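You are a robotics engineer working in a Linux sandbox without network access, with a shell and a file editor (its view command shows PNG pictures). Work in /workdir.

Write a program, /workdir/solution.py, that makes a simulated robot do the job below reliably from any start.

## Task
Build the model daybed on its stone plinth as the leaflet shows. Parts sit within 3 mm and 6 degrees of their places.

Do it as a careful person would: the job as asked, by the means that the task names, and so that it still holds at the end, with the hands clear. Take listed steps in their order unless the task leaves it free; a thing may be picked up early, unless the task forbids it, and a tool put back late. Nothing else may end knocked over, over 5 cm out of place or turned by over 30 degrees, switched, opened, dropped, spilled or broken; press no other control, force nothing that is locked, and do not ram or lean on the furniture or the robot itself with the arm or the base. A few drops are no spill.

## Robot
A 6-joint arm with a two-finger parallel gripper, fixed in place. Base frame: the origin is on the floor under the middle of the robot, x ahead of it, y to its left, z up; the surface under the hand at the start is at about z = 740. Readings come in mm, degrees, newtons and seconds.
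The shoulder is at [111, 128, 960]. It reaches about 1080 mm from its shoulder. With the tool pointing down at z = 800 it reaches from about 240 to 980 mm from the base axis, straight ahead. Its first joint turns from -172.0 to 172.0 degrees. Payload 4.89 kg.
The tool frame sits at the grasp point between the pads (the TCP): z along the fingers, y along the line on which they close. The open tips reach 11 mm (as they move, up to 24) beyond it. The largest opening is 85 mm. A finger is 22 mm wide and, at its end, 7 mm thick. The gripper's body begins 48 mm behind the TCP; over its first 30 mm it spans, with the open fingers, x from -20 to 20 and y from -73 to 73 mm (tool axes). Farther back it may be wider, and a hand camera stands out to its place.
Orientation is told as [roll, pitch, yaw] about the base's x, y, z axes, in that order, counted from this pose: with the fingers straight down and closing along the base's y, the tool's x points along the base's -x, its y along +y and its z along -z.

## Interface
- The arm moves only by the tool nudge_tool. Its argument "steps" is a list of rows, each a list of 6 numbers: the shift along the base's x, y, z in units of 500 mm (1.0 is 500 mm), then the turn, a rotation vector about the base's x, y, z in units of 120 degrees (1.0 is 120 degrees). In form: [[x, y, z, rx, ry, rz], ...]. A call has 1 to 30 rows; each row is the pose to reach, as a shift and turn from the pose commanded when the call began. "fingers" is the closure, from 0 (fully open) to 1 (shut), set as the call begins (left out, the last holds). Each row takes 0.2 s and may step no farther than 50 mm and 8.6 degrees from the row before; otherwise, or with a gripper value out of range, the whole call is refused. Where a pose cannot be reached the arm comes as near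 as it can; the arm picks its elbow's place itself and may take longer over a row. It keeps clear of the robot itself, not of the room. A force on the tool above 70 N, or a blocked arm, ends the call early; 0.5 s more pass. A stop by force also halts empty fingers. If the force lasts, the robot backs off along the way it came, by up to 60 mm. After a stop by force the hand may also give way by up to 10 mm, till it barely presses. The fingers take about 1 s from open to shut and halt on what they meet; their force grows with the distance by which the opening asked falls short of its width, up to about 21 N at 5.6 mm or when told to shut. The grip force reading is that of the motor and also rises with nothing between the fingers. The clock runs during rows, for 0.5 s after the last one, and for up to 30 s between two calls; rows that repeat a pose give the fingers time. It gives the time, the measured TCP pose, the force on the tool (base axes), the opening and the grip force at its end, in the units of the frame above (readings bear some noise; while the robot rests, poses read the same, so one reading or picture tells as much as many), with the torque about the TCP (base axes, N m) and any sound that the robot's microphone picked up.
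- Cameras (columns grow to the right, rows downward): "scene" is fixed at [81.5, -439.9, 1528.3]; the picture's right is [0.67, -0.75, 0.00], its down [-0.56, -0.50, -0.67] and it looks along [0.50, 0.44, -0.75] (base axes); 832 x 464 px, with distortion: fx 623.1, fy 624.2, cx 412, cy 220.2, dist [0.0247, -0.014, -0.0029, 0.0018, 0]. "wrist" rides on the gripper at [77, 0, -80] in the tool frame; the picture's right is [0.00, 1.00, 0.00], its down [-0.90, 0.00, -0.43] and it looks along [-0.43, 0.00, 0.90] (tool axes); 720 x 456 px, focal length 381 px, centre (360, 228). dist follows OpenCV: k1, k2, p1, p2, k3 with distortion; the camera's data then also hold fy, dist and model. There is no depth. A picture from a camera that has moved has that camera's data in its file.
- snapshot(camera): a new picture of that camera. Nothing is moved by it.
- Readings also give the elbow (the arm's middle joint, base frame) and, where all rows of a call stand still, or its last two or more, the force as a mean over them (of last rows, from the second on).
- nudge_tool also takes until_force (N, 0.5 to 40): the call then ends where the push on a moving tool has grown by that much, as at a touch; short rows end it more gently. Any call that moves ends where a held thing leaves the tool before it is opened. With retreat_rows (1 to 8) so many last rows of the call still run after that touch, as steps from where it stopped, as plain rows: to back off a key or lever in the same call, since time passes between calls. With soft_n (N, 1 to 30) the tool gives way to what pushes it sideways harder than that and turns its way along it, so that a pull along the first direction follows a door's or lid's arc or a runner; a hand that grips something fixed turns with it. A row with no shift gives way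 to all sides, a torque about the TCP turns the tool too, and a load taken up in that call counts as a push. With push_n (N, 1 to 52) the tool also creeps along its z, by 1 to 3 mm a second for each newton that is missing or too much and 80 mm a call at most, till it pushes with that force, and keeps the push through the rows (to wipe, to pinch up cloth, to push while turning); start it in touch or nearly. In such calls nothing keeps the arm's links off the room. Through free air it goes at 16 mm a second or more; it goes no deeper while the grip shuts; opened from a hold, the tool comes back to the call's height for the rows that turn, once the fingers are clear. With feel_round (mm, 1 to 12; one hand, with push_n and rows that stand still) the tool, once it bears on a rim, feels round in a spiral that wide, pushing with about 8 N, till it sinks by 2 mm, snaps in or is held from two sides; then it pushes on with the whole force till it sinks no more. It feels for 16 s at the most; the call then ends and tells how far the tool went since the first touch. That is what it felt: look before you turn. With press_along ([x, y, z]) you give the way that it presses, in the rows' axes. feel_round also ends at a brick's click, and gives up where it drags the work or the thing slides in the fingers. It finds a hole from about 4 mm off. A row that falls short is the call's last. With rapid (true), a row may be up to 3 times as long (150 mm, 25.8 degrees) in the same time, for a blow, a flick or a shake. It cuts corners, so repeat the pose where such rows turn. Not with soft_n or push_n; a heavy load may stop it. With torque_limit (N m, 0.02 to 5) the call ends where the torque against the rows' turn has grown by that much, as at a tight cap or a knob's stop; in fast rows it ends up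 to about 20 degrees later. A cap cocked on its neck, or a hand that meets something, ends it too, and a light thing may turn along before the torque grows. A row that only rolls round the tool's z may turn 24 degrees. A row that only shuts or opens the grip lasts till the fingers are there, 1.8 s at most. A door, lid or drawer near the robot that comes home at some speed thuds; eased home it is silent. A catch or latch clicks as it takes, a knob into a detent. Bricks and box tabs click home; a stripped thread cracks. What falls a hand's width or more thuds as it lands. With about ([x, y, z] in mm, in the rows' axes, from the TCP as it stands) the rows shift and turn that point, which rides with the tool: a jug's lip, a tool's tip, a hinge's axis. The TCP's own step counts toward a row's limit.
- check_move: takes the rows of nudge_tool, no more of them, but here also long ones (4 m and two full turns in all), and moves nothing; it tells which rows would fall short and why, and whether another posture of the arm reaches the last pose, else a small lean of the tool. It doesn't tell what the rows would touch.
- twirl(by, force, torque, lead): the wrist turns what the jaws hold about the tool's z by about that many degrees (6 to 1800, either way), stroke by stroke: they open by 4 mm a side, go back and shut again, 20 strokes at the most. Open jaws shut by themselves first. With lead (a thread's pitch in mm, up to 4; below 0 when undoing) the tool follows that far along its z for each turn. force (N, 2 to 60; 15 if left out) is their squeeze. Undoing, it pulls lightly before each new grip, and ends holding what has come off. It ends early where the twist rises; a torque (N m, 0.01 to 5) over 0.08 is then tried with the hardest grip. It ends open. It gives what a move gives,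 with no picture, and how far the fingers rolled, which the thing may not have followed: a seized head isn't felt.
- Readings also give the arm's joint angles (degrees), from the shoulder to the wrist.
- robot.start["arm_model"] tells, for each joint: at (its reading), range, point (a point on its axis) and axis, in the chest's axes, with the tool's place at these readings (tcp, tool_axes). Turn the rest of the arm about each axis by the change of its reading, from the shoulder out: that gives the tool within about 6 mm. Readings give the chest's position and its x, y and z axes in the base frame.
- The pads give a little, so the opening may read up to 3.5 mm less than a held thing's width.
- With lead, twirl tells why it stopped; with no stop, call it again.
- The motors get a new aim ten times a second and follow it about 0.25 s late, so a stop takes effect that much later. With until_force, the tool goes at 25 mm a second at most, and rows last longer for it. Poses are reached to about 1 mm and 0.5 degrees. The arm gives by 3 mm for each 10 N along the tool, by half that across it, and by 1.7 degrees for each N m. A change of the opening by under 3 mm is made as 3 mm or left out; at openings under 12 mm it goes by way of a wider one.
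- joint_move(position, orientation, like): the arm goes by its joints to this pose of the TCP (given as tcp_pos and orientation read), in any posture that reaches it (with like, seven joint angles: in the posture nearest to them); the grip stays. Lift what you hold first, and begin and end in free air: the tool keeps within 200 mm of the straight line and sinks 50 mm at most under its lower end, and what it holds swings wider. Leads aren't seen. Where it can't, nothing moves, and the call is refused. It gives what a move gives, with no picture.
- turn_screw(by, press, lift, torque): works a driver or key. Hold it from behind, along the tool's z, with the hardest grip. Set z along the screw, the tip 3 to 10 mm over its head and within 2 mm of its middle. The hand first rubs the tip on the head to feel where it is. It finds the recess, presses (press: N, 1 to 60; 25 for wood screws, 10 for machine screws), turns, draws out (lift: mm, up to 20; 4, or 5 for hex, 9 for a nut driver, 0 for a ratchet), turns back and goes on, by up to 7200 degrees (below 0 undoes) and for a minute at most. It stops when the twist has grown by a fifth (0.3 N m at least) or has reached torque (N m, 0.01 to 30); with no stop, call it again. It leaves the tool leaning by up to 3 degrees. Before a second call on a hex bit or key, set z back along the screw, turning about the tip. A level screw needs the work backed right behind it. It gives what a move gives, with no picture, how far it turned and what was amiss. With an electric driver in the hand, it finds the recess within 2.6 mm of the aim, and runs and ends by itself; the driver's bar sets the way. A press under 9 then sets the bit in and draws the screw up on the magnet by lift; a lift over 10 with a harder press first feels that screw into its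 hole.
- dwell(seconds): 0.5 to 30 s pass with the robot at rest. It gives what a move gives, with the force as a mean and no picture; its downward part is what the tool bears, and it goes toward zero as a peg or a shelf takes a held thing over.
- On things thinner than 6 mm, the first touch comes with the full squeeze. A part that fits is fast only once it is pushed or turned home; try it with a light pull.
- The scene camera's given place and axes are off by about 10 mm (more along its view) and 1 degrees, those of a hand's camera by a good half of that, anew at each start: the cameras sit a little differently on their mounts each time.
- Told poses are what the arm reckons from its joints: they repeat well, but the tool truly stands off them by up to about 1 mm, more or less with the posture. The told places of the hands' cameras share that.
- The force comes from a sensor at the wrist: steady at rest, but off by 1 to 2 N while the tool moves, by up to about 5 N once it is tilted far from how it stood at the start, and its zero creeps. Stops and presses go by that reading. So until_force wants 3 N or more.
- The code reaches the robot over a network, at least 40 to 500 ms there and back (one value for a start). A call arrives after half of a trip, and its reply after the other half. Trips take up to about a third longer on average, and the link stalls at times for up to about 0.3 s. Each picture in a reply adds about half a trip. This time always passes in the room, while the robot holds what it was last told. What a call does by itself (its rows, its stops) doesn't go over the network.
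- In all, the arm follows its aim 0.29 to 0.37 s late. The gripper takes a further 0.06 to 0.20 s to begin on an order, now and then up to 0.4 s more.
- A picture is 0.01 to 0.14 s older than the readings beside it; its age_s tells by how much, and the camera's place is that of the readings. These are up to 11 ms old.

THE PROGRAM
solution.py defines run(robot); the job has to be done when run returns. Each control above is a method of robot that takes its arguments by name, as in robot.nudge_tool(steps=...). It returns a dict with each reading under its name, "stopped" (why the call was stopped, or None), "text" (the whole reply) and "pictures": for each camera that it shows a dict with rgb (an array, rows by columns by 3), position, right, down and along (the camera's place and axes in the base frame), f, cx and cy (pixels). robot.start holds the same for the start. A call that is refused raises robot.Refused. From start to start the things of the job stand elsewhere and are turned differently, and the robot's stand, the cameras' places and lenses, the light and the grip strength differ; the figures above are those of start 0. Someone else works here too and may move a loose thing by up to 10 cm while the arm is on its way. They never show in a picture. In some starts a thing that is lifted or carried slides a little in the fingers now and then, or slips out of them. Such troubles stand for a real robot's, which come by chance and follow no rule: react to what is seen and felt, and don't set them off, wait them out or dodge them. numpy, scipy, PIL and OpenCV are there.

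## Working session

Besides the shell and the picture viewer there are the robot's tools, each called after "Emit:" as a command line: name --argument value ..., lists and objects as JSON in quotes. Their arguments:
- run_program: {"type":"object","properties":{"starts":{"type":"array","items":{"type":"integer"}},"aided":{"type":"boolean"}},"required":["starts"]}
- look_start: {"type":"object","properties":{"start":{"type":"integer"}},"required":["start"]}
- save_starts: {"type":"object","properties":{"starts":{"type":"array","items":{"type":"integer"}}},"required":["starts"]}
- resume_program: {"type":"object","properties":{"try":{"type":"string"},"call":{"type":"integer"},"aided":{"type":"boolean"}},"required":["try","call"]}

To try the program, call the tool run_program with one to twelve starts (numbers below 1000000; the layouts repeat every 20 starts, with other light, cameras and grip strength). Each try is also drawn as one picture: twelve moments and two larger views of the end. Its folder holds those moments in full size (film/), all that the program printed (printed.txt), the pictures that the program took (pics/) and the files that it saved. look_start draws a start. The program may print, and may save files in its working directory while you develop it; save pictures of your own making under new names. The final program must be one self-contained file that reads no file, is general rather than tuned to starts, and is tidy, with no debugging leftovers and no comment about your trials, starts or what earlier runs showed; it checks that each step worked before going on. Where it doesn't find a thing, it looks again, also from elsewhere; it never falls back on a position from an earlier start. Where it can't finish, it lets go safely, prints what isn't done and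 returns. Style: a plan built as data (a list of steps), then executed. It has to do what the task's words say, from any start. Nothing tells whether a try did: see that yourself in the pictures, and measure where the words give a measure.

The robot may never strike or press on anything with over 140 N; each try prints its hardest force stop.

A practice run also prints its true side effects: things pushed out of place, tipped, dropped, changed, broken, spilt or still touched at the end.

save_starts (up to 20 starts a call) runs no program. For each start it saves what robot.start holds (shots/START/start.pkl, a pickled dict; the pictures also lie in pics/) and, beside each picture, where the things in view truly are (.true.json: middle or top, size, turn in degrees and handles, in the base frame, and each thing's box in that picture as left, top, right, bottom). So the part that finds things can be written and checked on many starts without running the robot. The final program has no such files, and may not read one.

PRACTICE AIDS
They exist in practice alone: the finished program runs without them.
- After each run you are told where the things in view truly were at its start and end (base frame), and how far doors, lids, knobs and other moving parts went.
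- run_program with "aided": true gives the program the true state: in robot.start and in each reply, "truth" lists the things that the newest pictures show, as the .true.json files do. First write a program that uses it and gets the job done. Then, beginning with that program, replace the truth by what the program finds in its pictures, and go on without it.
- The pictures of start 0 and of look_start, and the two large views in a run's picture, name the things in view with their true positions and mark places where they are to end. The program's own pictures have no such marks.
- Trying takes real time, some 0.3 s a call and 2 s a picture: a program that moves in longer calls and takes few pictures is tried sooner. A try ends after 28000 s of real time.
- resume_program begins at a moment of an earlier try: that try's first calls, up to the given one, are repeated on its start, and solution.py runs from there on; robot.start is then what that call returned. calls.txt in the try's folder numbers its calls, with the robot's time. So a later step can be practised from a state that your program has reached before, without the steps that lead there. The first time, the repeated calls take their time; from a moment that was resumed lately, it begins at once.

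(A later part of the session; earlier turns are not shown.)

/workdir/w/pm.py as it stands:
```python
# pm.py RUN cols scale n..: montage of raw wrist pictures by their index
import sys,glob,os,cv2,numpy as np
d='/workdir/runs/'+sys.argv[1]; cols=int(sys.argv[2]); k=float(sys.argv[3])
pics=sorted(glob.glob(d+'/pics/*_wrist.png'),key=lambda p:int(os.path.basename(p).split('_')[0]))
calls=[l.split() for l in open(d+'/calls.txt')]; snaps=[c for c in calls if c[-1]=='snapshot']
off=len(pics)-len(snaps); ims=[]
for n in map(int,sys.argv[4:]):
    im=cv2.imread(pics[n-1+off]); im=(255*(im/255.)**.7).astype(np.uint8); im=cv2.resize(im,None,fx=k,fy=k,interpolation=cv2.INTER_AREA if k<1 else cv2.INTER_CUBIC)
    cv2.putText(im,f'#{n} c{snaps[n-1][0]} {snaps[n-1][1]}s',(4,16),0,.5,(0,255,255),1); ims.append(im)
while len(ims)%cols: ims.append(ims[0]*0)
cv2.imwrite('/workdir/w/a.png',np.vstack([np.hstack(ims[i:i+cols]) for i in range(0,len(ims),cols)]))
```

Emit:
run_program --starts '[202,203,204,205,206,207,208,209,210,211]'

```text
start 202: the program ran to its end; ended at 792 s after 458 calls; force stops 0; side effects: none; picture: runs/062_start202/film.png
truly, at the start (base frame, mm): stone plinth middle [578.0, 191.0, 748.0], turned -89.0 degrees; model leg middle [402.0, 143.0, 770.0], turned -11.0 degrees; model leg middle [447.0, 77.0, 770.0], turned -30.0 degrees; model leg middle [726.0, -188.0, 770.0], turned 161.0 degrees; model leg middle [323.0, 113.0, 770.0], turned -164.0 degrees; short apron middle [765.0, -42.0, 761.0], turned -90.0 degrees; long apron middle [700.0, 183.0, 756.0], turned -90.0 degrees; short apron middle [855.0, -92.0, 751.0], turned -88.0 degrees; long apron middle [771.0, 182.0, 753.0], turned -94.0 degrees; seat frame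 middle [527.0, 408.0, 746.0], turned 3.0 degrees; yellow model pad middle [643.0, 517.0, 746.0], turned -7.0 degrees; red model pad middle [567.0, 585.0, 746.0], turned 2.0 degrees; model backrest middle [805.0, 183.0, 764.0], turned -90.0 degrees; model armrest middle [555.0, -66.0, 760.0], turned 0.0 degrees; model armrest middle [555.0, -112.0, 760.0], turned 0.0 degrees; model bolster middle [666.0, -97.0, 747.0], turned -82.0 degrees
truly, at the end (base frame, mm): stone plinth middle [578.0, 191.0, 748.0], turned -89.0 degrees; long apron middle [624.0, 192.0, 785.0], turned -89.0 degrees; seat frame middle [578.0, 191.0, 802.0], turned -88.0 degrees; yellow model pad middle [559.0, 192.0, 810.0], turned 92.0 degrees; red model pad middle [597.0, 192.0, 810.0], turned -88.0 degrees; model backrest middle [625.0, 192.0, 820.0], turned -88.0 degrees; model armrest middle [576.0, 85.0, 816.0], turned 2.0 degrees; model armrest middle [570.0, 297.0, 816.0], turned 1.0 degrees; model bolster middle [580.0, 106.0, 823.0], turned -89.0 degrees; model cushion middle [579.0, 142.0, 823.0], turned 1.0 degrees; model bolster middle [575.0, 277.0, 823.0], turned 91.0 degrees; model cushion middle [576.0, 242.0, 823.0], turned 1.0 degrees; model table middle [577.0, 192.0, 828.0], turned -88.0 degrees; daybed leaflet middle [946.0, 200.0, 873.0], turned -89.0 degrees

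start 203: the program ran to its end; ended at 892 s after 508 calls; force stops 0; side effects: none; picture: runs/062_start203/film.png
truly, at the start (base frame, mm): stone plinth middle [626.0, 186.0, 748.0], turned -92.0 degrees; model leg middle [769.0, 17.0, 770.0], turned -104.0 degrees; model leg middle [526.0, -137.0, 770.0], turned 76.0 degrees; model leg middle [724.0, -126.0, 770.0], turned 95.0 degrees; model leg middle [470.0, 140.0, 770.0], turned -146.0 degrees; short apron middle [925.0, -171.0, 751.0], turned -70.0 degrees; long apron middle [750.0, 183.0, 756.0], turned -90.0 degrees; short apron middle [838.0, -49.0, 754.0], turned -149.0 degrees; long apron middle [800.0, 183.0, 756.0], turned -90.0 degrees; seat frame middle [633.0, 413.0, 746.0], turned 3.0 degrees; yellow model pad middle [671.0, 518.0, 746.0], turned 3.0 degrees; red model pad middle [709.0, 586.0, 746.0], turned 176.0 degrees; model backrest middle [855.0, 183.0, 764.0], turned -90.0 degrees; model armrest middle [605.0, -66.0, 760.0], turned 0.0 degrees; model armrest middle [605.0, -112.0, 760.0], turned 0.0 degrees; model bolster middle [729.0, -67.0, 747.0], turned -94.0 degrees
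truly, at the end (base frame, mm): stone plinth middle [626.0, 186.0, 748.0], turned -92.0 degrees; model leg middle [669.0, 81.0, 776.0], turned -1.0 degrees; model leg middle [578.0, 83.0, 776.0], turned -91.0 degrees; model leg middle [585.0, 291.0, 776.0], turned 178.0 degrees; short apron middle [623.0, 81.0, 785.0], turned 178.0 degrees; seat frame middle [626.0, 186.0, 802.0], turned -92.0 degrees; yellow model pad middle [607.0, 187.0, 810.0], turned 88.0 degrees; red model pad middle [646.0, 185.0, 810.0], turned -92.0 degrees; model backrest middle [674.0, 184.0, 820.0], turned 88.0 degrees; model armrest middle [625.0, 292.0, 816.0], turned -1.0 degrees; model armrest middle [618.0, 80.0, 816.0], turned -2.0 degrees; model bolster middle [629.0, 272.0, 823.0], turned -92.0 degrees; model cushion middle [625.0, 136.0, 823.0], turned 179.0 degrees; model bolster middle [624.0, 100.0, 823.0], turned 88.0 degrees; model cushion middle [629.0, 236.0, 823.0], turned -91.0 degrees; model table middle [626.0, 186.0, 828.0], turned -92.0 degrees
Trying again: the bolster is not in the fingers
Trying again: the cushion is not in the fingers

start 204: the program ran to its end; ended at 489 s after 257 calls; force stops 0; side effects: none; picture: runs/062_start204/film.png
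truly, at the start (base frame, mm): stone plinth middle [576.0, 97.0, 748.0], turned -91.0 degrees; model leg middle [475.0, -84.0, 770.0], turned -109.0 degrees; model leg middle [452.0, 41.0, 770.0], turned -37.0 degrees; model leg middle [781.0, -151.0, 773.0], turned -158.0 degrees; model leg middle [732.0, -94.0, 757.0], turned 2.0 degrees; short apron middle [778.0, -248.0, 749.0], turned 129.0 degrees; long apron middle [700.0, 83.0, 756.0], turned -90.0 degrees; short apron middle [876.0, -246.0, 751.0], turned -81.0 degrees; long apron middle [750.0, 83.0, 756.0], turned -90.0 degrees; seat frame middle [609.0, 314.0, 746.0], turned -1.0 degrees; yellow model pad middle [550.0, 416.0, 746.0], turned 3.0 degrees; red model pad middle [558.0, 485.0, 746.0], turned -1.0 degrees; model backrest middle [805.0, 83.0, 764.0], turned -90.0 degrees; model armrest middle [555.0, -166.0, 760.0], turned 0.0 degrees; model armrest middle [555.0, -212.0, 760.0], turned 0.0 degrees; model bolster middle [742.0, -58.0, 747.0], turned -89.0 degrees
truly, at the end (base frame, mm): stone plinth middle [576.0, 97.0, 748.0], turned -91.0 degrees; model leg middle [475.0, -84.0, 770.0], turned -109.0 degrees; model leg middle [452.0, 41.0, 770.0], turned -37.0 degrees; model leg middle [781.0, -151.0, 773.0], turned -158.0 degrees; model leg middle [732.0, -94.0, 757.0], turned 2.0 degrees; short apron middle [778.0, -248.0, 749.0], turned 129.0 degrees; long apron middle [700.0, 83.0, 756.0], turned -90.0 degrees; short apron middle [876.0, -246.0, 751.0], turned -81.0 degrees; long apron middle [750.0, 83.0, 756.0], turned -90.0 degrees; seat frame middle [609.0, 314.0, 746.0], turned -1.0 degrees; yellow model pad middle [550.0, 416.0, 746.0], turned 3.0 degrees; red model pad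 middle [558.0, 485.0, 746.0], turned -1.0 degrees; model backrest middle [805.0, 83.0, 764.0], turned -90.0 degrees; model armrest middle [555.0, -166.0, 760.0], turned 0.0 degrees; model armrest middle [555.0, -212.0, 760.0], turned 0.0 degrees; model bolster middle [742.0, -58.0, 747.0], turned -89.0 degrees
Trying again: the pictures of the plinth disagree
Trying again: the pictures of the plinth disagree
Trying again: the pictures of the plinth disagree
Trying again: the pictures of the plinth disagree
Trying again: the pictures of the plinth disagree
Trying again: the pictures of the plinth disagree
Trying again: the pictures of the plinth disagree
Trying again: the pictures of the plinth disagree
Trying again: the pictures of the plinth disagree
Trying again: the pictures of the plinth disagree
Trying again: the pictures of the plinth disagree
Trying again: the pictures of the plinth disagree
Trying again: the pictures of the plinth disagree
Trying again: the pictures of the plinth disagree
Trying again: the pictures of the plinth disagree
Trying again: the pictures of the plinth disagree
Giving up: the pictures of the plinth disagree. Not put in: leg, leg, leg, leg, short apron, short apron, long apron, long apron, seat frame, yellow pad, red pad, bolster, bolster, low table, cushion, cushion, backrest, armrest, armrest

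start 205: the program ran to its end; ended at 951 s after 559 calls; force stops 0; side effects: none; picture: runs/062_start205/film.png
truly, at the start (base frame, mm): stone plinth middle [681.0, -12.0, 748.0], turned -90.0 degrees; model leg middle [580.0, -94.0, 770.0], turned 111.0 degrees; model leg middle [740.0, -400.0, 770.0], turned 18.0 degrees; model leg middle [427.0, -62.0, 770.0], turned 172.0 degrees; model leg middle [547.0, -45.0, 770.0], turned 126.0 degrees; short apron middle [647.0, -201.0, 763.0], turned -35.0 degrees; long apron middle [800.0, -17.0, 756.0], turned -90.0 degrees; short apron middle [932.0, -386.0, 751.0], turned -98.0 degrees; long apron middle [850.0, -17.0, 756.0], turned -90.0 degrees; seat frame middle [655.0, 211.0, 746.0], turned 2.0 degrees; yellow model pad middle [887.0, 263.0, 746.0], turned 165.0 degrees; red model pad middle [660.0, 355.0, 746.0], turned 20.0 degrees; model backrest middle [905.0, -17.0, 764.0], turned -90.0 degrees; model armrest middle [655.0, -266.0, 760.0], turned 0.0 degrees; model armrest middle [655.0, -312.0, 760.0], turned 0.0 degrees; model bolster middle [512.0, -136.0, 747.0], turned -151.0 degrees
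truly, at the end (base frame, mm): stone plinth middle [681.0, -12.0, 748.0], turned -90.0 degrees; model leg middle [637.0, -116.0, 776.0], turned -179.0 degrees; model leg middle [727.0, -115.0, 776.0], turned 1.0 degrees; model leg middle [635.0, 92.0, 776.0], turned -89.0 degrees; short apron middle [681.0, -116.0, 785.0], turned -179.0 degrees; seat frame middle [681.0, -11.0, 802.0], turned -89.0 degrees; yellow model pad middle [662.0, -11.0, 810.0], turned -89.0 degrees; red model pad middle [700.0, -11.0, 810.0], turned 91.0 degrees; model backrest middle [728.0, -11.0, 820.0], turned 90.0 degrees; model armrest middle [675.0, 95.0, 816.0], turned 0.0 degrees; model armrest middle [678.0, -117.0, 816.0], turned 1.0 degrees; model bolster middle [683.0, -98.0, 823.0], turned -90.0 degrees; model cushion middle [680.0, 39.0, 823.0], turned 91.0 degrees; model bolster middle [680.0, 74.0, 823.0], turned 90.0 degrees; model cushion middle [681.0, -62.0, 823.0], turned -90.0 degrees; model table middle [681.0, -12.0, 828.0], turned 91.0 degrees
Trying again: the leg is not in the fingers
Trying again: the red pad is not in the fingers
Trying again: the bolster is not in the fingers
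Trying again: the cushion is not in the fingers

start 206: the program ran to its end; ended at 910 s after 528 calls; force stops 0; side effects: none; picture: runs/062_start206/film.png
truly, at the start (base frame, mm): stone plinth middle [675.0, 146.0, 748.0], turned -92.0 degrees; model leg middle [757.0, -147.0, 770.0], turned 30.0 degrees; model leg middle [818.0, -177.0, 770.0], turned 78.0 degrees; model leg middle [572.0, -53.0, 770.0], turned -87.0 degrees; model leg middle [716.0, 2.0, 755.0], turned 100.0 degrees; short apron middle [865.0, -92.0, 761.0], turned -90.0 degrees; long apron middle [800.0, 133.0, 756.0], turned -90.0 degrees; short apron middle [952.0, -97.0, 753.0], turned -9.0 degrees; long apron middle [523.0, 76.0, 751.0], turned -61.0 degrees; seat frame middle [724.0, 357.0, 746.0], turned 0.0 degrees; yellow model pad middle [819.0, 462.0, 746.0], turned -3.0 degrees; red model pad middle [645.0, 541.0, 746.0], turned 0.0 degrees; model backrest middle [905.0, 133.0, 764.0], turned -90.0 degrees; model armrest middle [655.0, -116.0, 760.0], turned 0.0 degrees; model armrest middle [655.0, -162.0, 760.0], turned 0.0 degrees; model bolster middle [508.0, -166.0, 747.0], turned -149.0 degrees
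truly, at the end (base frame, mm): stone plinth middle [675.0, 146.0, 748.0], turned -92.0 degrees; model leg middle [717.0, 41.0, 776.0], turned 179.0 degrees; model leg middle [627.0, 43.0, 776.0], turned -91.0 degrees; model leg middle [632.0, 252.0, 776.0], turned -91.0 degrees; short apron middle [672.0, 42.0, 785.0], turned -1.0 degrees; long apron middle [720.0, 145.0, 785.0], turned -91.0 degrees; seat frame middle [675.0, 146.0, 802.0], turned -91.0 degrees; yellow model pad middle [655.0, 147.0, 810.0], turned 89.0 degrees; red model pad middle [693.0, 145.0, 810.0], turned -91.0 degrees; model backrest middle [722.0, 144.0, 820.0], turned 89.0 degrees; model armrest middle [667.0, 40.0, 816.0], turned -1.0 degrees; model armrest middle [672.0, 252.0, 816.0], turned -1.0 degrees; model bolster middle [676.0, 232.0, 823.0], turned -91.0 degrees; model cushion middle [674.0, 96.0, 823.0], turned 178.0 degrees; model bolster middle [672.0, 60.0, 823.0], turned -91.0 degrees; model cushion middle [676.0, 196.0, 823.0], turned 88.0 degrees

start 207: the program ran to its end; ended at 1214 s after 574 calls; force stops 0; side effects: none; picture: runs/062_start207/film.png
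truly, at the start (base frame, mm): stone plinth middle [508.0, -461.0, 748.0], turned -135.0 degrees; model leg middle [270.0, -776.0, 770.0], turned 33.0 degrees; model leg middle [564.0, -832.0, 770.0], turned 30.0 degrees; model leg middle [304.0, -807.0, 770.0], turned 115.0 degrees; model leg middle [423.0, -399.0, 770.0], turned -43.0 degrees; short apron middle [468.0, -914.0, 751.0], turned -158.0 degrees; long apron middle [369.0, -300.0, 751.0], turned -173.0 degrees; short apron middle [433.0, -749.0, 754.0], turned 39.0 degrees; long apron middle [624.0, -578.0, 756.0], turned -135.0 degrees; seat frame middle [698.0, -359.0, 746.0], turned -45.0 degrees; yellow model pad middle [722.0, -208.0, 746.0], turned 128.0 degrees; red model pad middle [833.0, -209.0, 746.0], turned -39.0 degrees; model backrest middle [663.0, -617.0, 764.0], turned -135.0 degrees; model armrest middle [310.0, -616.0, 760.0], turned -45.0 degrees; model armrest middle [278.0, -648.0, 760.0], turned -45.0 degrees; model bolster middle [205.0, -490.0, 747.0], turned -74.0 degrees
truly, at the end (base frame, mm): stone plinth middle [508.0, -461.0, 748.0], turned -135.0 degrees; model leg middle [466.0, -567.0, 776.0], turned -45.0 degrees; model leg middle [402.0, -503.0, 776.0], turned -45.0 degrees; model leg middle [550.0, -355.0, 776.0], turned 45.0 degrees; short apron middle [434.0, -535.0, 785.0], turned -45.0 degrees; long apron middle [476.0, -429.0, 785.0], turned 45.0 degrees; seat frame middle [507.0, -461.0, 802.0], turned -135.0 degrees; yellow model pad middle [494.0, -447.0, 810.0], turned -135.0 degrees; red model pad middle [521.0, -474.0, 810.0], turned -135.0 degrees; model backrest middle [541.0, -495.0, 820.0], turned 45.0 degrees; model armrest middle [429.0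, -532.0, 816.0], turned -45.0 degrees; model armrest middle [579.0, -382.0, 816.0], turned -45.0 degrees; model bolster middle [568.0, -399.0, 823.0], turned 46.0 degrees; model cushion middle [543.0, -426.0, 823.0], turned 46.0 degrees; model bolster middle [448.0, -521.0, 823.0], turned 45.0 degrees; model cushion middle [472.0, -497.0, 823.0], turned -44.0 degrees
Trying again: the short apron is not in the fingers
Trying again: the armrest is not in the fingers

start 208: the program ran to its end; ended at 1016 s after 534 calls; force stops 0; side effects: none; picture: runs/062_start208/film.png
truly, at the start (base frame, mm): stone plinth middle [525.0, 137.0, 748.0], turned 130.0 degrees; model leg middle [543.0, -120.0, 770.0], turned 119.0 degrees; model leg middle [583.0, -208.0, 770.0], turned 55.0 degrees; model leg middle [703.0, -90.0, 770.0], turned -96.0 degrees; short apron middle [758.0, 10.0, 751.0], turned -7.0 degrees; long apron middle [800.0, 133.0, 756.0], turned -90.0 degrees; short apron middle [878.0, -81.0, 757.0], turned 129.0 degrees; long apron middle [850.0, 133.0, 756.0], turned -90.0 degrees; seat frame middle [767.0, 368.0, 746.0], turned 1.0 degrees; model backrest middle [905.0, 133.0, 764.0], turned -90.0 degrees; model armrest middle [655.0, -116.0, 760.0], turned 0.0 degrees; model armrest middle [655.0, -162.0, 760.0], turned 0.0 degrees; model bolster middle [783.0, -121.0, 747.0], turned -63.0 degrees; model cushion middle [927.0, -241.0, 747.0], turned -136.0 degrees; model bolster middle [734.0, -226.0, 747.0], turned 22.0 degrees; model cushion middle [811.0, -204.0, 747.0], turned -14.0 degrees
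truly, at the end (base frame, mm): stone plinth middle [525.0, 137.0, 748.0], turned 130.0 degrees; model leg middle [557.0, 28.0, 776.0], turned 40.0 degrees; model leg middle [627.0, 86.0, 776.0], turned 130.0 degrees; model leg middle [424.0, 188.0, 776.0], turned 40.0 degrees; long apron middle [490.0, 108.0, 785.0], turned -50.0 degrees; short apron middle [591.0, 57.0, 785.0], turned 40.0 degrees; seat frame middle [525.0, 137.0, 802.0], turned 130.0 degrees; yellow model pad middle [541.0, 149.0, 810.0], turned -50.0 degrees; red model pad middle [511.0, 126.0, 810.0], turned -50.0 degrees; model backrest middle [489.0, 107.0, 820.0], turned -50.0 degrees; model armrest middle [597.0, 59.0, 816.0], turned -140.0 degrees; model armrest middle [461.0, 222.0, 816.0], turned -140.0 degrees; model bolster middle [580.0, 71.0, 823.0], turned -51.0 degrees; model cushion middle [493.0, 177.0, 823.0], turned -140.0 degrees; model bolster middle [469.0, 204.0, 823.0], turned 129.0 degrees; model cushion middle [557.0, 99.0, 823.0], turned -50.0 degrees
Trying again: the short apron does not sit in the fingers as it should
Trying again: the short apron is not in the fingers

start 209: the program ran to its end; ended at 858 s after 495 calls; force stops 0; side effects: none; picture: runs/062_start209/film.png
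truly, at the start (base frame, mm): stone plinth middle [685.0, 33.0, 748.0], turned -90.0 degrees; model leg middle [504.0, 50.0, 770.0], turned -152.0 degrees; model leg middle [843.0, 177.0, 770.0], turned 180.0 degrees; model leg middle [548.0, -35.0, 770.0], turned 44.0 degrees; model leg middle [845.0, -107.0, 770.0], turned -86.0 degrees; short apron middle [865.0, -192.0, 761.0], turned -90.0 degrees; long apron middle [800.0, 33.0, 756.0], turned -90.0 degrees; short apron middle [952.0, -249.0, 748.0], turned -85.0 degrees; long apron middle [850.0, 33.0, 756.0], turned -90.0 degrees; seat frame middle [701.0, 262.0, 746.0], turned -2.0 degrees; yellow model pad middle [729.0, 368.0, 746.0], turned 2.0 degrees; red model pad middle [723.0, 444.0, 746.0], turned 0.0 degrees; model backrest middle [905.0, 33.0, 764.0], turned -90.0 degrees; model armrest middle [655.0, -216.0, 760.0], turned 0.0 degrees; model armrest middle [655.0, -262.0, 760.0], turned 0.0 degrees; model bolster middle [791.0, -227.0, 747.0], turned -118.0 degrees
truly, at the end (base frame, mm): stone plinth middle [685.0, 33.0, 748.0], turned -90.0 degrees; model leg middle [640.0, -71.0, 776.0], turned -90.0 degrees; model leg middle [730.0, -71.0, 776.0], turned 0.0 degrees; model leg middle [640.0, 137.0, 776.0], turned 180.0 degrees; short apron middle [684.0, -72.0, 785.0], turned 0.0 degrees; long apron middle [640.0, 33.0, 785.0], turned 90.0 degrees; seat frame middle [685.0, 33.0, 802.0], turned -90.0 degrees; yellow model pad middle [666.0, 34.0, 810.0], turned -90.0 degrees; red model pad middle [704.0, 33.0, 810.0], turned 90.0 degrees; model backrest middle [732.0, 32.0, 820.0], turned 90.0 degrees; model armrest middle [680.0, 139.0, 816.0], turned 0.0 degrees; model armrest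 middle [679.0, -73.0, 816.0], turned 0.0 degrees; model bolster middle [684.0, 119.0, 823.0], turned -91.0 degrees; model cushion middle [685.0, -16.0, 823.0], turned 178.0 degrees; model bolster middle [684.0, -52.0, 823.0], turned -90.0 degrees; model cushion middle [685.0, 84.0, 823.0], turned 178.0 degrees

start 210: the program ran to its end; ended at 962 s after 497 calls; force stops 0; side effects: none; picture: runs/062_start210/film.png
truly, at the start (base frame, mm): stone plinth middle [518.0, 143.0, 748.0], turned 178.0 degrees; model leg middle [569.0, -281.0, 770.0], turned 113.0 degrees; model leg middle [718.0, -75.0, 770.0], turned -57.0 degrees; model leg middle [536.0, 23.0, 770.0], turned 143.0 degrees; model leg middle [795.0, -138.0, 773.0], turned 68.0 degrees; short apron middle [764.0, -269.0, 751.0], turned -13.0 degrees; long apron middle [700.0, 83.0, 756.0], turned -90.0 degrees; short apron middle [733.0, -177.0, 751.0], turned -80.0 degrees; long apron middle [750.0, 83.0, 756.0], turned -90.0 degrees; seat frame middle [659.0, 289.0, 746.0], turned 1.0 degrees; yellow model pad middle [715.0, 413.0, 746.0], turned -5.0 degrees; red model pad middle [463.0, 374.0, 746.0], turned 82.0 degrees; model backrest middle [805.0, 83.0, 764.0], turned -90.0 degrees; model armrest middle [555.0, -166.0, 760.0], turned 0.0 degrees; model armrest middle [555.0, -212.0, 760.0], turned 0.0 degrees; model bolster middle [390.0, -2.0, 747.0], turned -103.0 degrees
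truly, at the end (base frame, mm): stone plinth middle [518.0, 143.0, 748.0], turned 178.0 degrees; model leg middle [416.0, 191.0, 776.0], turned -92.0 degrees; model leg middle [413.0, 102.0, 776.0], turned -2.0 degrees; model leg middle [621.0, 95.0, 776.0], turned -2.0 degrees; long apron middle [517.0, 98.0, 785.0], turned -2.0 degrees; short apron middle [414.0, 147.0, 785.0], turned 88.0 degrees; seat frame middle [518.0, 144.0, 802.0], turned 178.0 degrees; yellow model pad middle [520.0, 163.0, 810.0], turned -2.0 degrees; red model pad middle [519.0, 125.0, 810.0], turned -2.0 degrees; model backrest middle [517.0, 96.0, 820.0], turned -2.0 degrees; model armrest middle [413.0, 151.0, 816.0], turned -92.0 degrees; model armrest middle [624.0, 146.0, 816.0], turned -92.0 degrees; model bolster middle [432.0, 146.0, 823.0], turned 178.0 degrees; model cushion middle [469.0, 145.0, 823.0], turned -91.0 degrees; model bolster middle [605.0, 142.0, 823.0], turned -1.0 degrees; model cushion middle [569.0, 143.0, 823.0], turned 178.0 degrees
Trying again: the short apron is not where it was
Trying again: the seat frame is not in the fingers

start 211: the program ran to its end; ended at 807 s after 471 calls; force stops 0; side effects: none; picture: runs/062_start211/film.png
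truly, at the start (base frame, mm): stone plinth middle [663.0, 35.0, 748.0], turned 17.0 degrees; model leg middle [864.0, -127.0, 770.0], turned -71.0 degrees; model leg middle [812.0, -228.0, 770.0], turned -146.0 degrees; model leg middle [994.0, -231.0, 770.0], turned -110.0 degrees; model leg middle [541.0, -136.0, 770.0], turned -103.0 degrees; short apron middle [872.0, -299.0, 751.0], turned -149.0 degrees; long apron middle [850.0, 33.0, 756.0], turned -90.0 degrees; short apron middle [1069.0, -281.0, 751.0], turned 7.0 degrees; long apron middle [900.0, 33.0, 756.0], turned -90.0 degrees; seat frame middle [751.0, 256.0, 746.0], turned -6.0 degrees; yellow model pad middle [721.0, 366.0, 746.0], turned 0.0 degrees; red model pad middle [668.0, 427.0, 746.0], turned -1.0 degrees; model backrest middle [955.0, 33.0, 764.0], turned -90.0 degrees; model armrest middle [705.0, -216.0, 760.0], turned 0.0 degrees; model armrest middle [705.0, -262.0, 760.0], turned 0.0 degrees; model bolster middle [597.0, -193.0, 747.0], turned 3.0 degrees
truly, at the end (base frame, mm): stone plinth middle [663.0, 35.0, 748.0], turned 17.0 degrees; model leg middle [776.0, 22.0, 776.0], turned 17.0 degrees; model leg middle [551.0, 48.0, 776.0], turned -73.0 degrees; model leg middle [577.0, -38.0, 776.0], turned -73.0 degrees; short apron middle [563.0, 5.0, 785.0], turned 107.0 degrees; long apron middle [677.0, -8.0, 785.0], turned 17.0 degrees; seat frame middle [663.0, 35.0, 802.0], turned 17.0 degrees; yellow model pad middle [669.0, 17.0, 810.0], turned 17.0 degrees; red model pad middle [658.0, 53.0, 810.0], turned 18.0 degrees; model backrest middle [649.0, 80.0, 820.0], turned -163.0 degrees; model armrest middle [563.0, -1.0, 816.0], turned 107.0 degrees; model armrest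 middle [766.0, 62.0, 816.0], turned 107.0 degrees; model bolster middle [745.0, 61.0, 823.0], turned 17.0 degrees; model cushion middle [712.0, 50.0, 823.0], turned 105.0 degrees; model bolster middle [581.0, 11.0, 823.0], turned 17.0 degrees; model cushion middle [614.0, 20.0, 823.0], turned 107.0 degrees
```

```bash
cd /workdir; cat src/j_eyes.py; ls runs/062_start204/pics | head -30; head -30 runs/062_start204/calls.txt | cut -c1-150
```

```text
# ---------------------------------------------------------------- doing the job

TRIES = 16
MISFIT = 0.6  # px by which the views of a calibration may disagree
UNSEEN = Solid([box((-300, 1300), (-1200, 900), (TABLE, TABLE + 70), colour=PLAIN)]), np.eye(4)


class Moved(Trouble):
    """Something near a point, perhaps a built part that is now suspect, is not where it was believed to be."""

    def __init__(self, text, point, suspect=None):
        super().__init__(text)
        self.point, self.suspect = point, suspect


class Eyes:
    """Takes the hand to where it can see, and keeps the room up to date."""

    def __init__(self, arm):
        self.arm, self.room, self.surveys = arm, Room(None), 0
        self.directions, self.hunches, self.doubted = itertools.cycle(CLOSE_LOOKS), [], []
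        self.gauge_views, self.faintest = [], 0.2
        self.room.clutter = [UNSEEN]

    def travel(self, goal, opening=None, load=None):
        """Goes over to a pose. The load is a held thing and its pose in the tool frame."""
        if not self.try_travel(goal, opening, load):
            raise Trouble('there is no clear way')

    def try_travel(self, goal, opening, load=None):
        """Where there is no direct way, the hand first draws back into the open and sets its fingers there."""
        ahead = bearing((goal if self.room.plinth is None else self.room.plinth)[:3, 3])
        hub = upright(520 * heading(ahead) + (TABLE + 280) * Z, ahead)
        if self.take_route(goal, hub, opening, load):
            return True
        log('  !withdraw', self.arm.aim[:3, 3], goal[:3, 3])  #DBG
        self.take_route(hub, hub, None, load, anyhow=True)
        self.arm.follow([self.arm.aim] * 5, opening)
        return self.take_route(goal, hub, opening, load)

    def take_route(self, goal, hub, opening, load, anyhow=False):
        arm, room = self.arm, self.room
        body = [hand_skin(round(gap), 6.0) for gap in (arm.gap, arm.gap if opening is None else opening)]
        if load:
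            body.append(carry(load[1], load[0].kind.solid.skin(6.0)))
        chart, body = room.chart(*(load or ())[:1]), np.vstack(body).astype(np.float32)
        path = route(arm, chart, goal, body, hub, anyhow)
        if path is None:
            return False
        if not arm.follow(path + [goal], opening):
            log('  !travel', step_between(goal, arm.pose), arm.force, arm.reply['text'][:300])  #DBG
            raise Trouble('the arm was stopped on its way')
        arm.aim = arm.pose
        return True

    def look_at(self, point, distance, azimuth, elevation):
        """A view of a point, from about that direction; None if the hand can't get there."""
        arm, chart = self.arm, self.room.chart()
        outward = bearing(point)
        for farther, lower, swing in itertools.product((0, 50, 110), (0, 8, 16, 26), (0, 0.5, 1)):
            T = aimed(point, distance + farther, azimuth + swing * wrapped(outward - azimuth), elevation - lower)
            if (arm.kin.reaches(T[None], chart)[0] and chart.headroom([T], hand_skin(85, 6.0), 16)[0] > 16
                    and self.try_travel(T, 85)):
                return arm.look()
        return None

    def look_round(self, point, distance, directions):
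        views = [self.look_at(point, distance, bearing(point) + turned, elevation) for turned, elevation in directions]
        return [view for view in views if view]

    def spot_plinth_from(self, lookouts):
        """The plinth's rough pose, from the first of some lookouts that shows it whole."""
        for point in lookouts:
            for distance in (450, 380, 420):
                view = self.look_at(point, distance, bearing(point), 82)
                plinth, whole = spot_plinth(view) if view else (None, False)
                if plinth is None:
                    break
                point = plinth[:3, 3]
                if whole and distance != 450:
                    return plinth, view
        raise Trouble('the plinth is not to be seen')

    def find_plinth(self):
        """Finds the plinth where the scene camera is aimed, and calibrates the hand camera on it."""
        scene = self.arm.robot.start['pictures']['scene']
        aim = scene['position'] + scene['along'] * (TABLE - scene['position'][2]) / scene['along'][2]
        aim = aim - 80 * heading(bearing(aim))
        plinth, view = self.spot_plinth_from([turn(Z, swing) @ aim for swing in (0, -20, 10, -40)])
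        top = plinth[:3, 3] + 16 * Z
        views = [view] + [self.look_at(top, distance, bearing(top) + turned, elevation)
                          for turned, elevation, distance in CALIBRATION]
        views = [view for view in views if view]
        self.arm.camera.seat = np.eye(4)
        plinth, misfit = calibrate(self.arm.camera, views, plinth, (20, 14, 10, 8, 4, 3, 2, 2))
        log('plinth', plinth[:3, 3], bearing(plinth[:3, 0]), 'misfit', misfit, 'seat', self.arm.camera.seat[:3, 3])  #DBG
        if misfit > MISFIT:
            raise Trouble('the pictures of the plinth disagree')
        self.room.plinth, self.gauge_views = by_veins(levelled(plinth), views), views

    def refine_camera(self, views):
        """Calibrates anew with far views added: they tell the camera's roll from the plinth's turn."""
        camera, seat = self.arm.camera, self.arm.camera.seat
        plinth, misfit = calibrate(camera, self.gauge_views + views, self.room.plinth, FINE)
        log('refined', step_between(seat, camera.seat) * (1, 1, 1, 57, 57, 57), step_between(self.room.plinth, plinth) * (1, 1, 1, 57, 57, 57), misfit)  #DBG
        self.gauge_views = []
        if misfit < MISFIT:
            self.room.plinth = levelled(plinth)
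        else:
            camera.seat = seat

    def find_bench(self):
        """Finds the bench's holders by the rails that stand in them."""
        room, views = self.room, []
        centre = room.plinth[:3, 3]
        for swings, ahead in (((-40, 0, 30), 230), ((-75, -20, 15), 160)):
            for swing in swings:
                azimuth = bearing(centre) + swing
                views.append(self.look_at(centre + ahead * heading(azimuth), 400, azimuth, 64))
            views = [view for view in views if view]
            room.bench = locate_bench(views, centre)
            if room.bench is not None:
                break
        else:
            raise Trouble('the holders are not to be seen')
        self.gauge_views = self.gauge_views + views
        room.holders = [(solid, room.bench) for solid in HOLDERS]
        room.clutter = [UNSEEN, (WALLS, room.bench), (OTHER_KIT, room.bench), (LEAFLET, room.bench @ pose((0, 40, 0)))]

    def survey(self):
        """Looks over the whole bench for the loose parts, each time from other angles."""
        room = self.room
        turned, lower = ((0, 0), (35, 12), (-35, 12))[self.surveys % 3]
        self.surveys += 1
        azimuth = bearing(room.bench[:3, 1]) + turned
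        views = [self.look_at(carry(room.bench, np.array([x, y, 0])), 380, azimuth, elevation - lower)
                 for x, y, elevation in SURVEY]
        views = [view for view in views if view]
        if self.gauge_views:
            self.refine_camera(views)
        group = [(solid, np.eye(4)) for solid in HOLDERS]
        room.bench = fit(group, room.bench, views, SLIDING, FINE)
        room.holders = [(solid, room.bench) for solid in HOLDERS]
        leaflets = find_leaflets(views, room.bench) or [c for c in room.clutter if c[0] is LEAFLET]
        room.clutter = [(WALLS, room.bench), (OTHER_KIT, room.bench), *leaflets]
        corners = carry(room.bench, BENCH)
        self.take_stock(views, Grid(corners.min(0), corners.max(0), 3.0))

    def look_again(self, point, suspect=None):
        """Looks closely round a point where things may not be as believed."""
        room = self.room
        point = np.array([*point[:2], min(around(point, 20, 4.0).relief(room.solids()).mean() + 10, TABLE + 80)])
        views, built = self.look_round(point, 300, next(self.directions)), []
        if np.linalg.norm(point - room.plinth[:3, 3]) < 170:
            self.sight_model(views)
            built = [thing for thing in room.things if thing.built and (thing is suspect or not thing.built.depth)]
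        self.take_stock(views, around(point, 210, 3.0), built, suspect)

    def hunt(self, kind):
        """Looks farther afield while a part of a kind is missing. In the end a faint trace on the model will do."""
        room, self.hunches = self.room, []
        if room.missing(kind):
            self.look_again(room.plinth[:3, 3])
        if room.missing(kind):
            self.survey()
        hunches = [hunch for hunch in self.hunches if hunch[0].kind is kind]
        if room.missing(kind) and hunches:
            room.things.append(max(hunches, key=rating)[0])

    def check(self, thing, views, tolerance):
        """Corrects by some views what is believed of a thing. It takes good grounds to count a built one as loose.

        A loose one that fits but poorly is put in doubt, to be searched for anew.
        """
        room, kind = self.room, thing.kind
        solids = near_by(*thing.placed, room.solids(thing))
        T, score = pin_down(kind, kind.flips(thing.pose), views, solids, thorough=not thing.built)
        log('  check', kind.name, thing.middle, step_between(thing.pose, T) * (1, 1, 1, 57, 57, 57), score)  #DBG
        if thing.built:
            seat = kind.nearest(room.seat_of(thing.built), thing.pose)
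            seated = likeness(alone(kind.solid), seat, best_views(kind.solid, seat, views), solids)
            log('    seated', seated, step_between(seat, T) * (1, 1, 1, 57, 57, 57))  #DBG
            if room.in_place(thing.built, T, tolerance) and score > FAINT:
                room.reseat(thing, T if score > SURE else thing.pose)
                return
            if seated > max(score - 0.12, FAINT) or (score > FAINT and room.engaged(thing.built, T)):
                return
            thing.built = None
        thing.pose = room.settled(kind, T)
        if score < room.least_likeness(thing):
            room.things.remove(thing)
        elif score < clear_likeness(kind) and not room.on_plinth(thing):
            room.things.remove(thing)
            self.doubted.append((thing, score))

    def take_stock(self, views, grid, built=(), suspect=None):
        """Checks the loose things in a patch against views, then some built ones, and looks for missing ones."""
        room = self.room
        points = grid.points(*np.indices(grid.shape))
        for things in (room.loose(), built):
            count, self.doubted = len(room.things), []
            for thing in things:
                inside = ((thing.middle > points[0, 0]) & (thing.middle < points[-1, -1]))[:2].all()
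                if inside and len(best_views(*thing.placed, views)) >= 3:
                    self.check(thing, views, 2.0 if thing is suspect else 2.8)
            if things is not built or len(room.things) < count:
                self.find_missing(views, grid)
        log('  missing', [kind.name for kind in KINDS.values() if room.missing(kind)])  #DBG

    def find_missing(self, views, grid):
        """Searches a patch of the table by colour, and then the model by edges."""
        room = self.room
        hull = Hull(views, [thing.placed for thing in room.things] + [(OTHER_KIT, room.bench)])
        allowed = grid.relief(room.clutter) < TABLE + 5
        for kind in filter(room.missing, KINDS.values()):
            rivals = [(thing.pose, score) for thing, score in self.doubted if thing.kind is kind]
            for T, score in search(kind, room.missing(kind), hull, grid, allowed, room.solids(), rivals):
                room.things.append(Thing(kind, room.settled(kind, T)))
                hull.explain(kind.solid, T)
                log('  found', kind.name, room.things[-1].middle, round(bearing(T[:3, 0])), 'tilt', round(slope(T[:3, 2])), score)  #DBG
        views = best_views(PLINTH, room.plinth, views, 4)
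        for kind in filter(room.missing, KINDS.values()) if len(views) > 2 else ():
            known = [(PLINTH, room.plinth)] + [thing.placed for thing in room.things if room.on_plinth(thing)]
            T, score = comb(kind, views, known, room.plinth)
            log('  combed', kind.name, carry(T, kind.solid.middle), round(bearing(T[:3, 0])), 'tilt', round(slope(T[:3, 2])), score)  #DBG
            if score > TRACED:
                room.things.append(Thing(kind, T))
            elif score > HINTED:
                self.hunches.append((Thing(kind, T), score))

    def sight_model(self, views, held=None, reaches=()):
        """Brings the plinth, with all that is built on it, to where the views show it."""
        room = self.room
        firm = [thing for thing in room.things if thing.built and thing.built.firm]
        group = alone(PLINTH) + [(thing.kind.solid, inverse(room.plinth) @ thing.pose) for thing in firm]
        others = near_by(PLINTH, room.plinth, [t.placed for t in room.things if t not in firm and t is not held], 70)
        others += [held.placed] if held else []
        T, score = refit(group, [fit(group, room.plinth, views, SLIDING, reaches, others)], views, SLIDING, others)
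        log('    model', step_between(room.plinth, T)[:3], apart(room.plinth, T)[1], score)  #DBG
        if score < (self.faintest if max(apart(room.plinth, T)) < 2.5 else 0.3):
            return False
        room.move_model(T)
        return True

    def find_model(self):
        """Finds the plinth anew, after it seemed to have moved. If it has not, fainter views of it will do."""
        room = self.room
        centre = room.plinth[:3, 3]
        views = self.look_round(centre, 380, ((-40, 80), (40, 80)))
        if not self.sight_model(views):
            plinth, _ = self.spot_plinth_from([centre, turn(Z, -15) @ centre])
            room.move_model(min((plinth, plinth @ pose(R=turn(Z, 180))), key=lambda T: apart(T, room.plinth)[1]))
            views = self.look_round(plinth[:3, 3], 300, ((-40, 80), (40, 80)))
            if not self.sight_model(views, reaches=(20, 14, 10)):
                raise Trouble('the plinth is not to be seen')
        elif np.linalg.norm(room.plinth[:3, 3] - centre) < 2:
            self.faintest /= 2


000_scene.json
000_scene.png
000_wrist.json
000_wrist.png
002_wrist.json
002_wrist.png
005_wrist.json
005_wrist.png
007_wrist.json
007_wrist.png
010_wrist.json
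010_wrist.png
013_wrist.json
013_wrist.png
015_wrist.json
015_wrist.png
018_wrist.json
018_wrist.png
020_wrist.json
020_wrist.png
023_wrist.json
023_wrist.png
025_wrist.json
025_wrist.png
028_wrist.json
028_wrist.png
030_wrist.json
030_wrist.png
033_wrist.json
033_wrist.png
1 3.0 s nudge_tool
2 3.3 s snapshot
3 5.7 s nudge_tool
4 6.0 s snapshot
5 10.4 s nudge_tool
6 10.7 s snapshot
7 13.5 s nudge_tool
8 13.8 s snapshot
9 17.4 s nudge_tool
10 17.7 s snapshot
11 20.7 s nudge_tool
12 21.0 s snapshot
13 24.7 s nudge_tool
14 25.0 s snapshot
15 27.8 s nudge_tool
16 28.1 s snapshot
17 34.0 s nudge_tool
18 34.2 s snapshot
19 36.5 s nudge_tool
20 36.8 s snapshot
21 41.2 s nudge_tool
22 41.6 s snapshot
23 44.4 s nudge_tool
24 44.7 s snapshot
25 48.2 s nudge_tool
26 48.6 s snapshot
27 51.6 s nudge_tool
28 51.9 s snapshot
29 55.5 s nudge_tool
30 55.8 s snapshot
```

```bash
cd /workdir && python3 w/pm.py 062_start204 3 0.7 0 1 2 3 4 5 6 7 8; cat w/raw.py
```

```text
# Raw(run, ref): views of a run without state.pkl, calibrated as in the dev run ref of the same start
exec(open('/workdir/w/rv.py').read().split("if __name__")[0])
class Raw:
    def __init__(s,name,ref):
        s.R=R=Run(ref); d='/workdir/runs/'+name
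        s.pics=sorted(glob.glob(d+'/pics/*_wrist.png'),key=lambda p:int(os.path.basename(p).split('_')[0]))
        off=len(R.pics)-len(R.S)
        s.bias=np.mean([np.array(json.load(open(R.pics[n-1+off][:-3]+'json'))['position'])-R.S[n]['told'][:3,3] for n in range(30,max(R.S))],0); s.off=off
    def view(s,n,gap=85):
        p=s.pics[n-1+s.off]; j=json.load(open(p[:-3]+'json'))
        pic=dict(j,rgb=cv2.imread(p)[:,:,::-1].copy(),position=np.array(j['position'])-s.bias)
        return View(pic,s.R.cam,gap)
```

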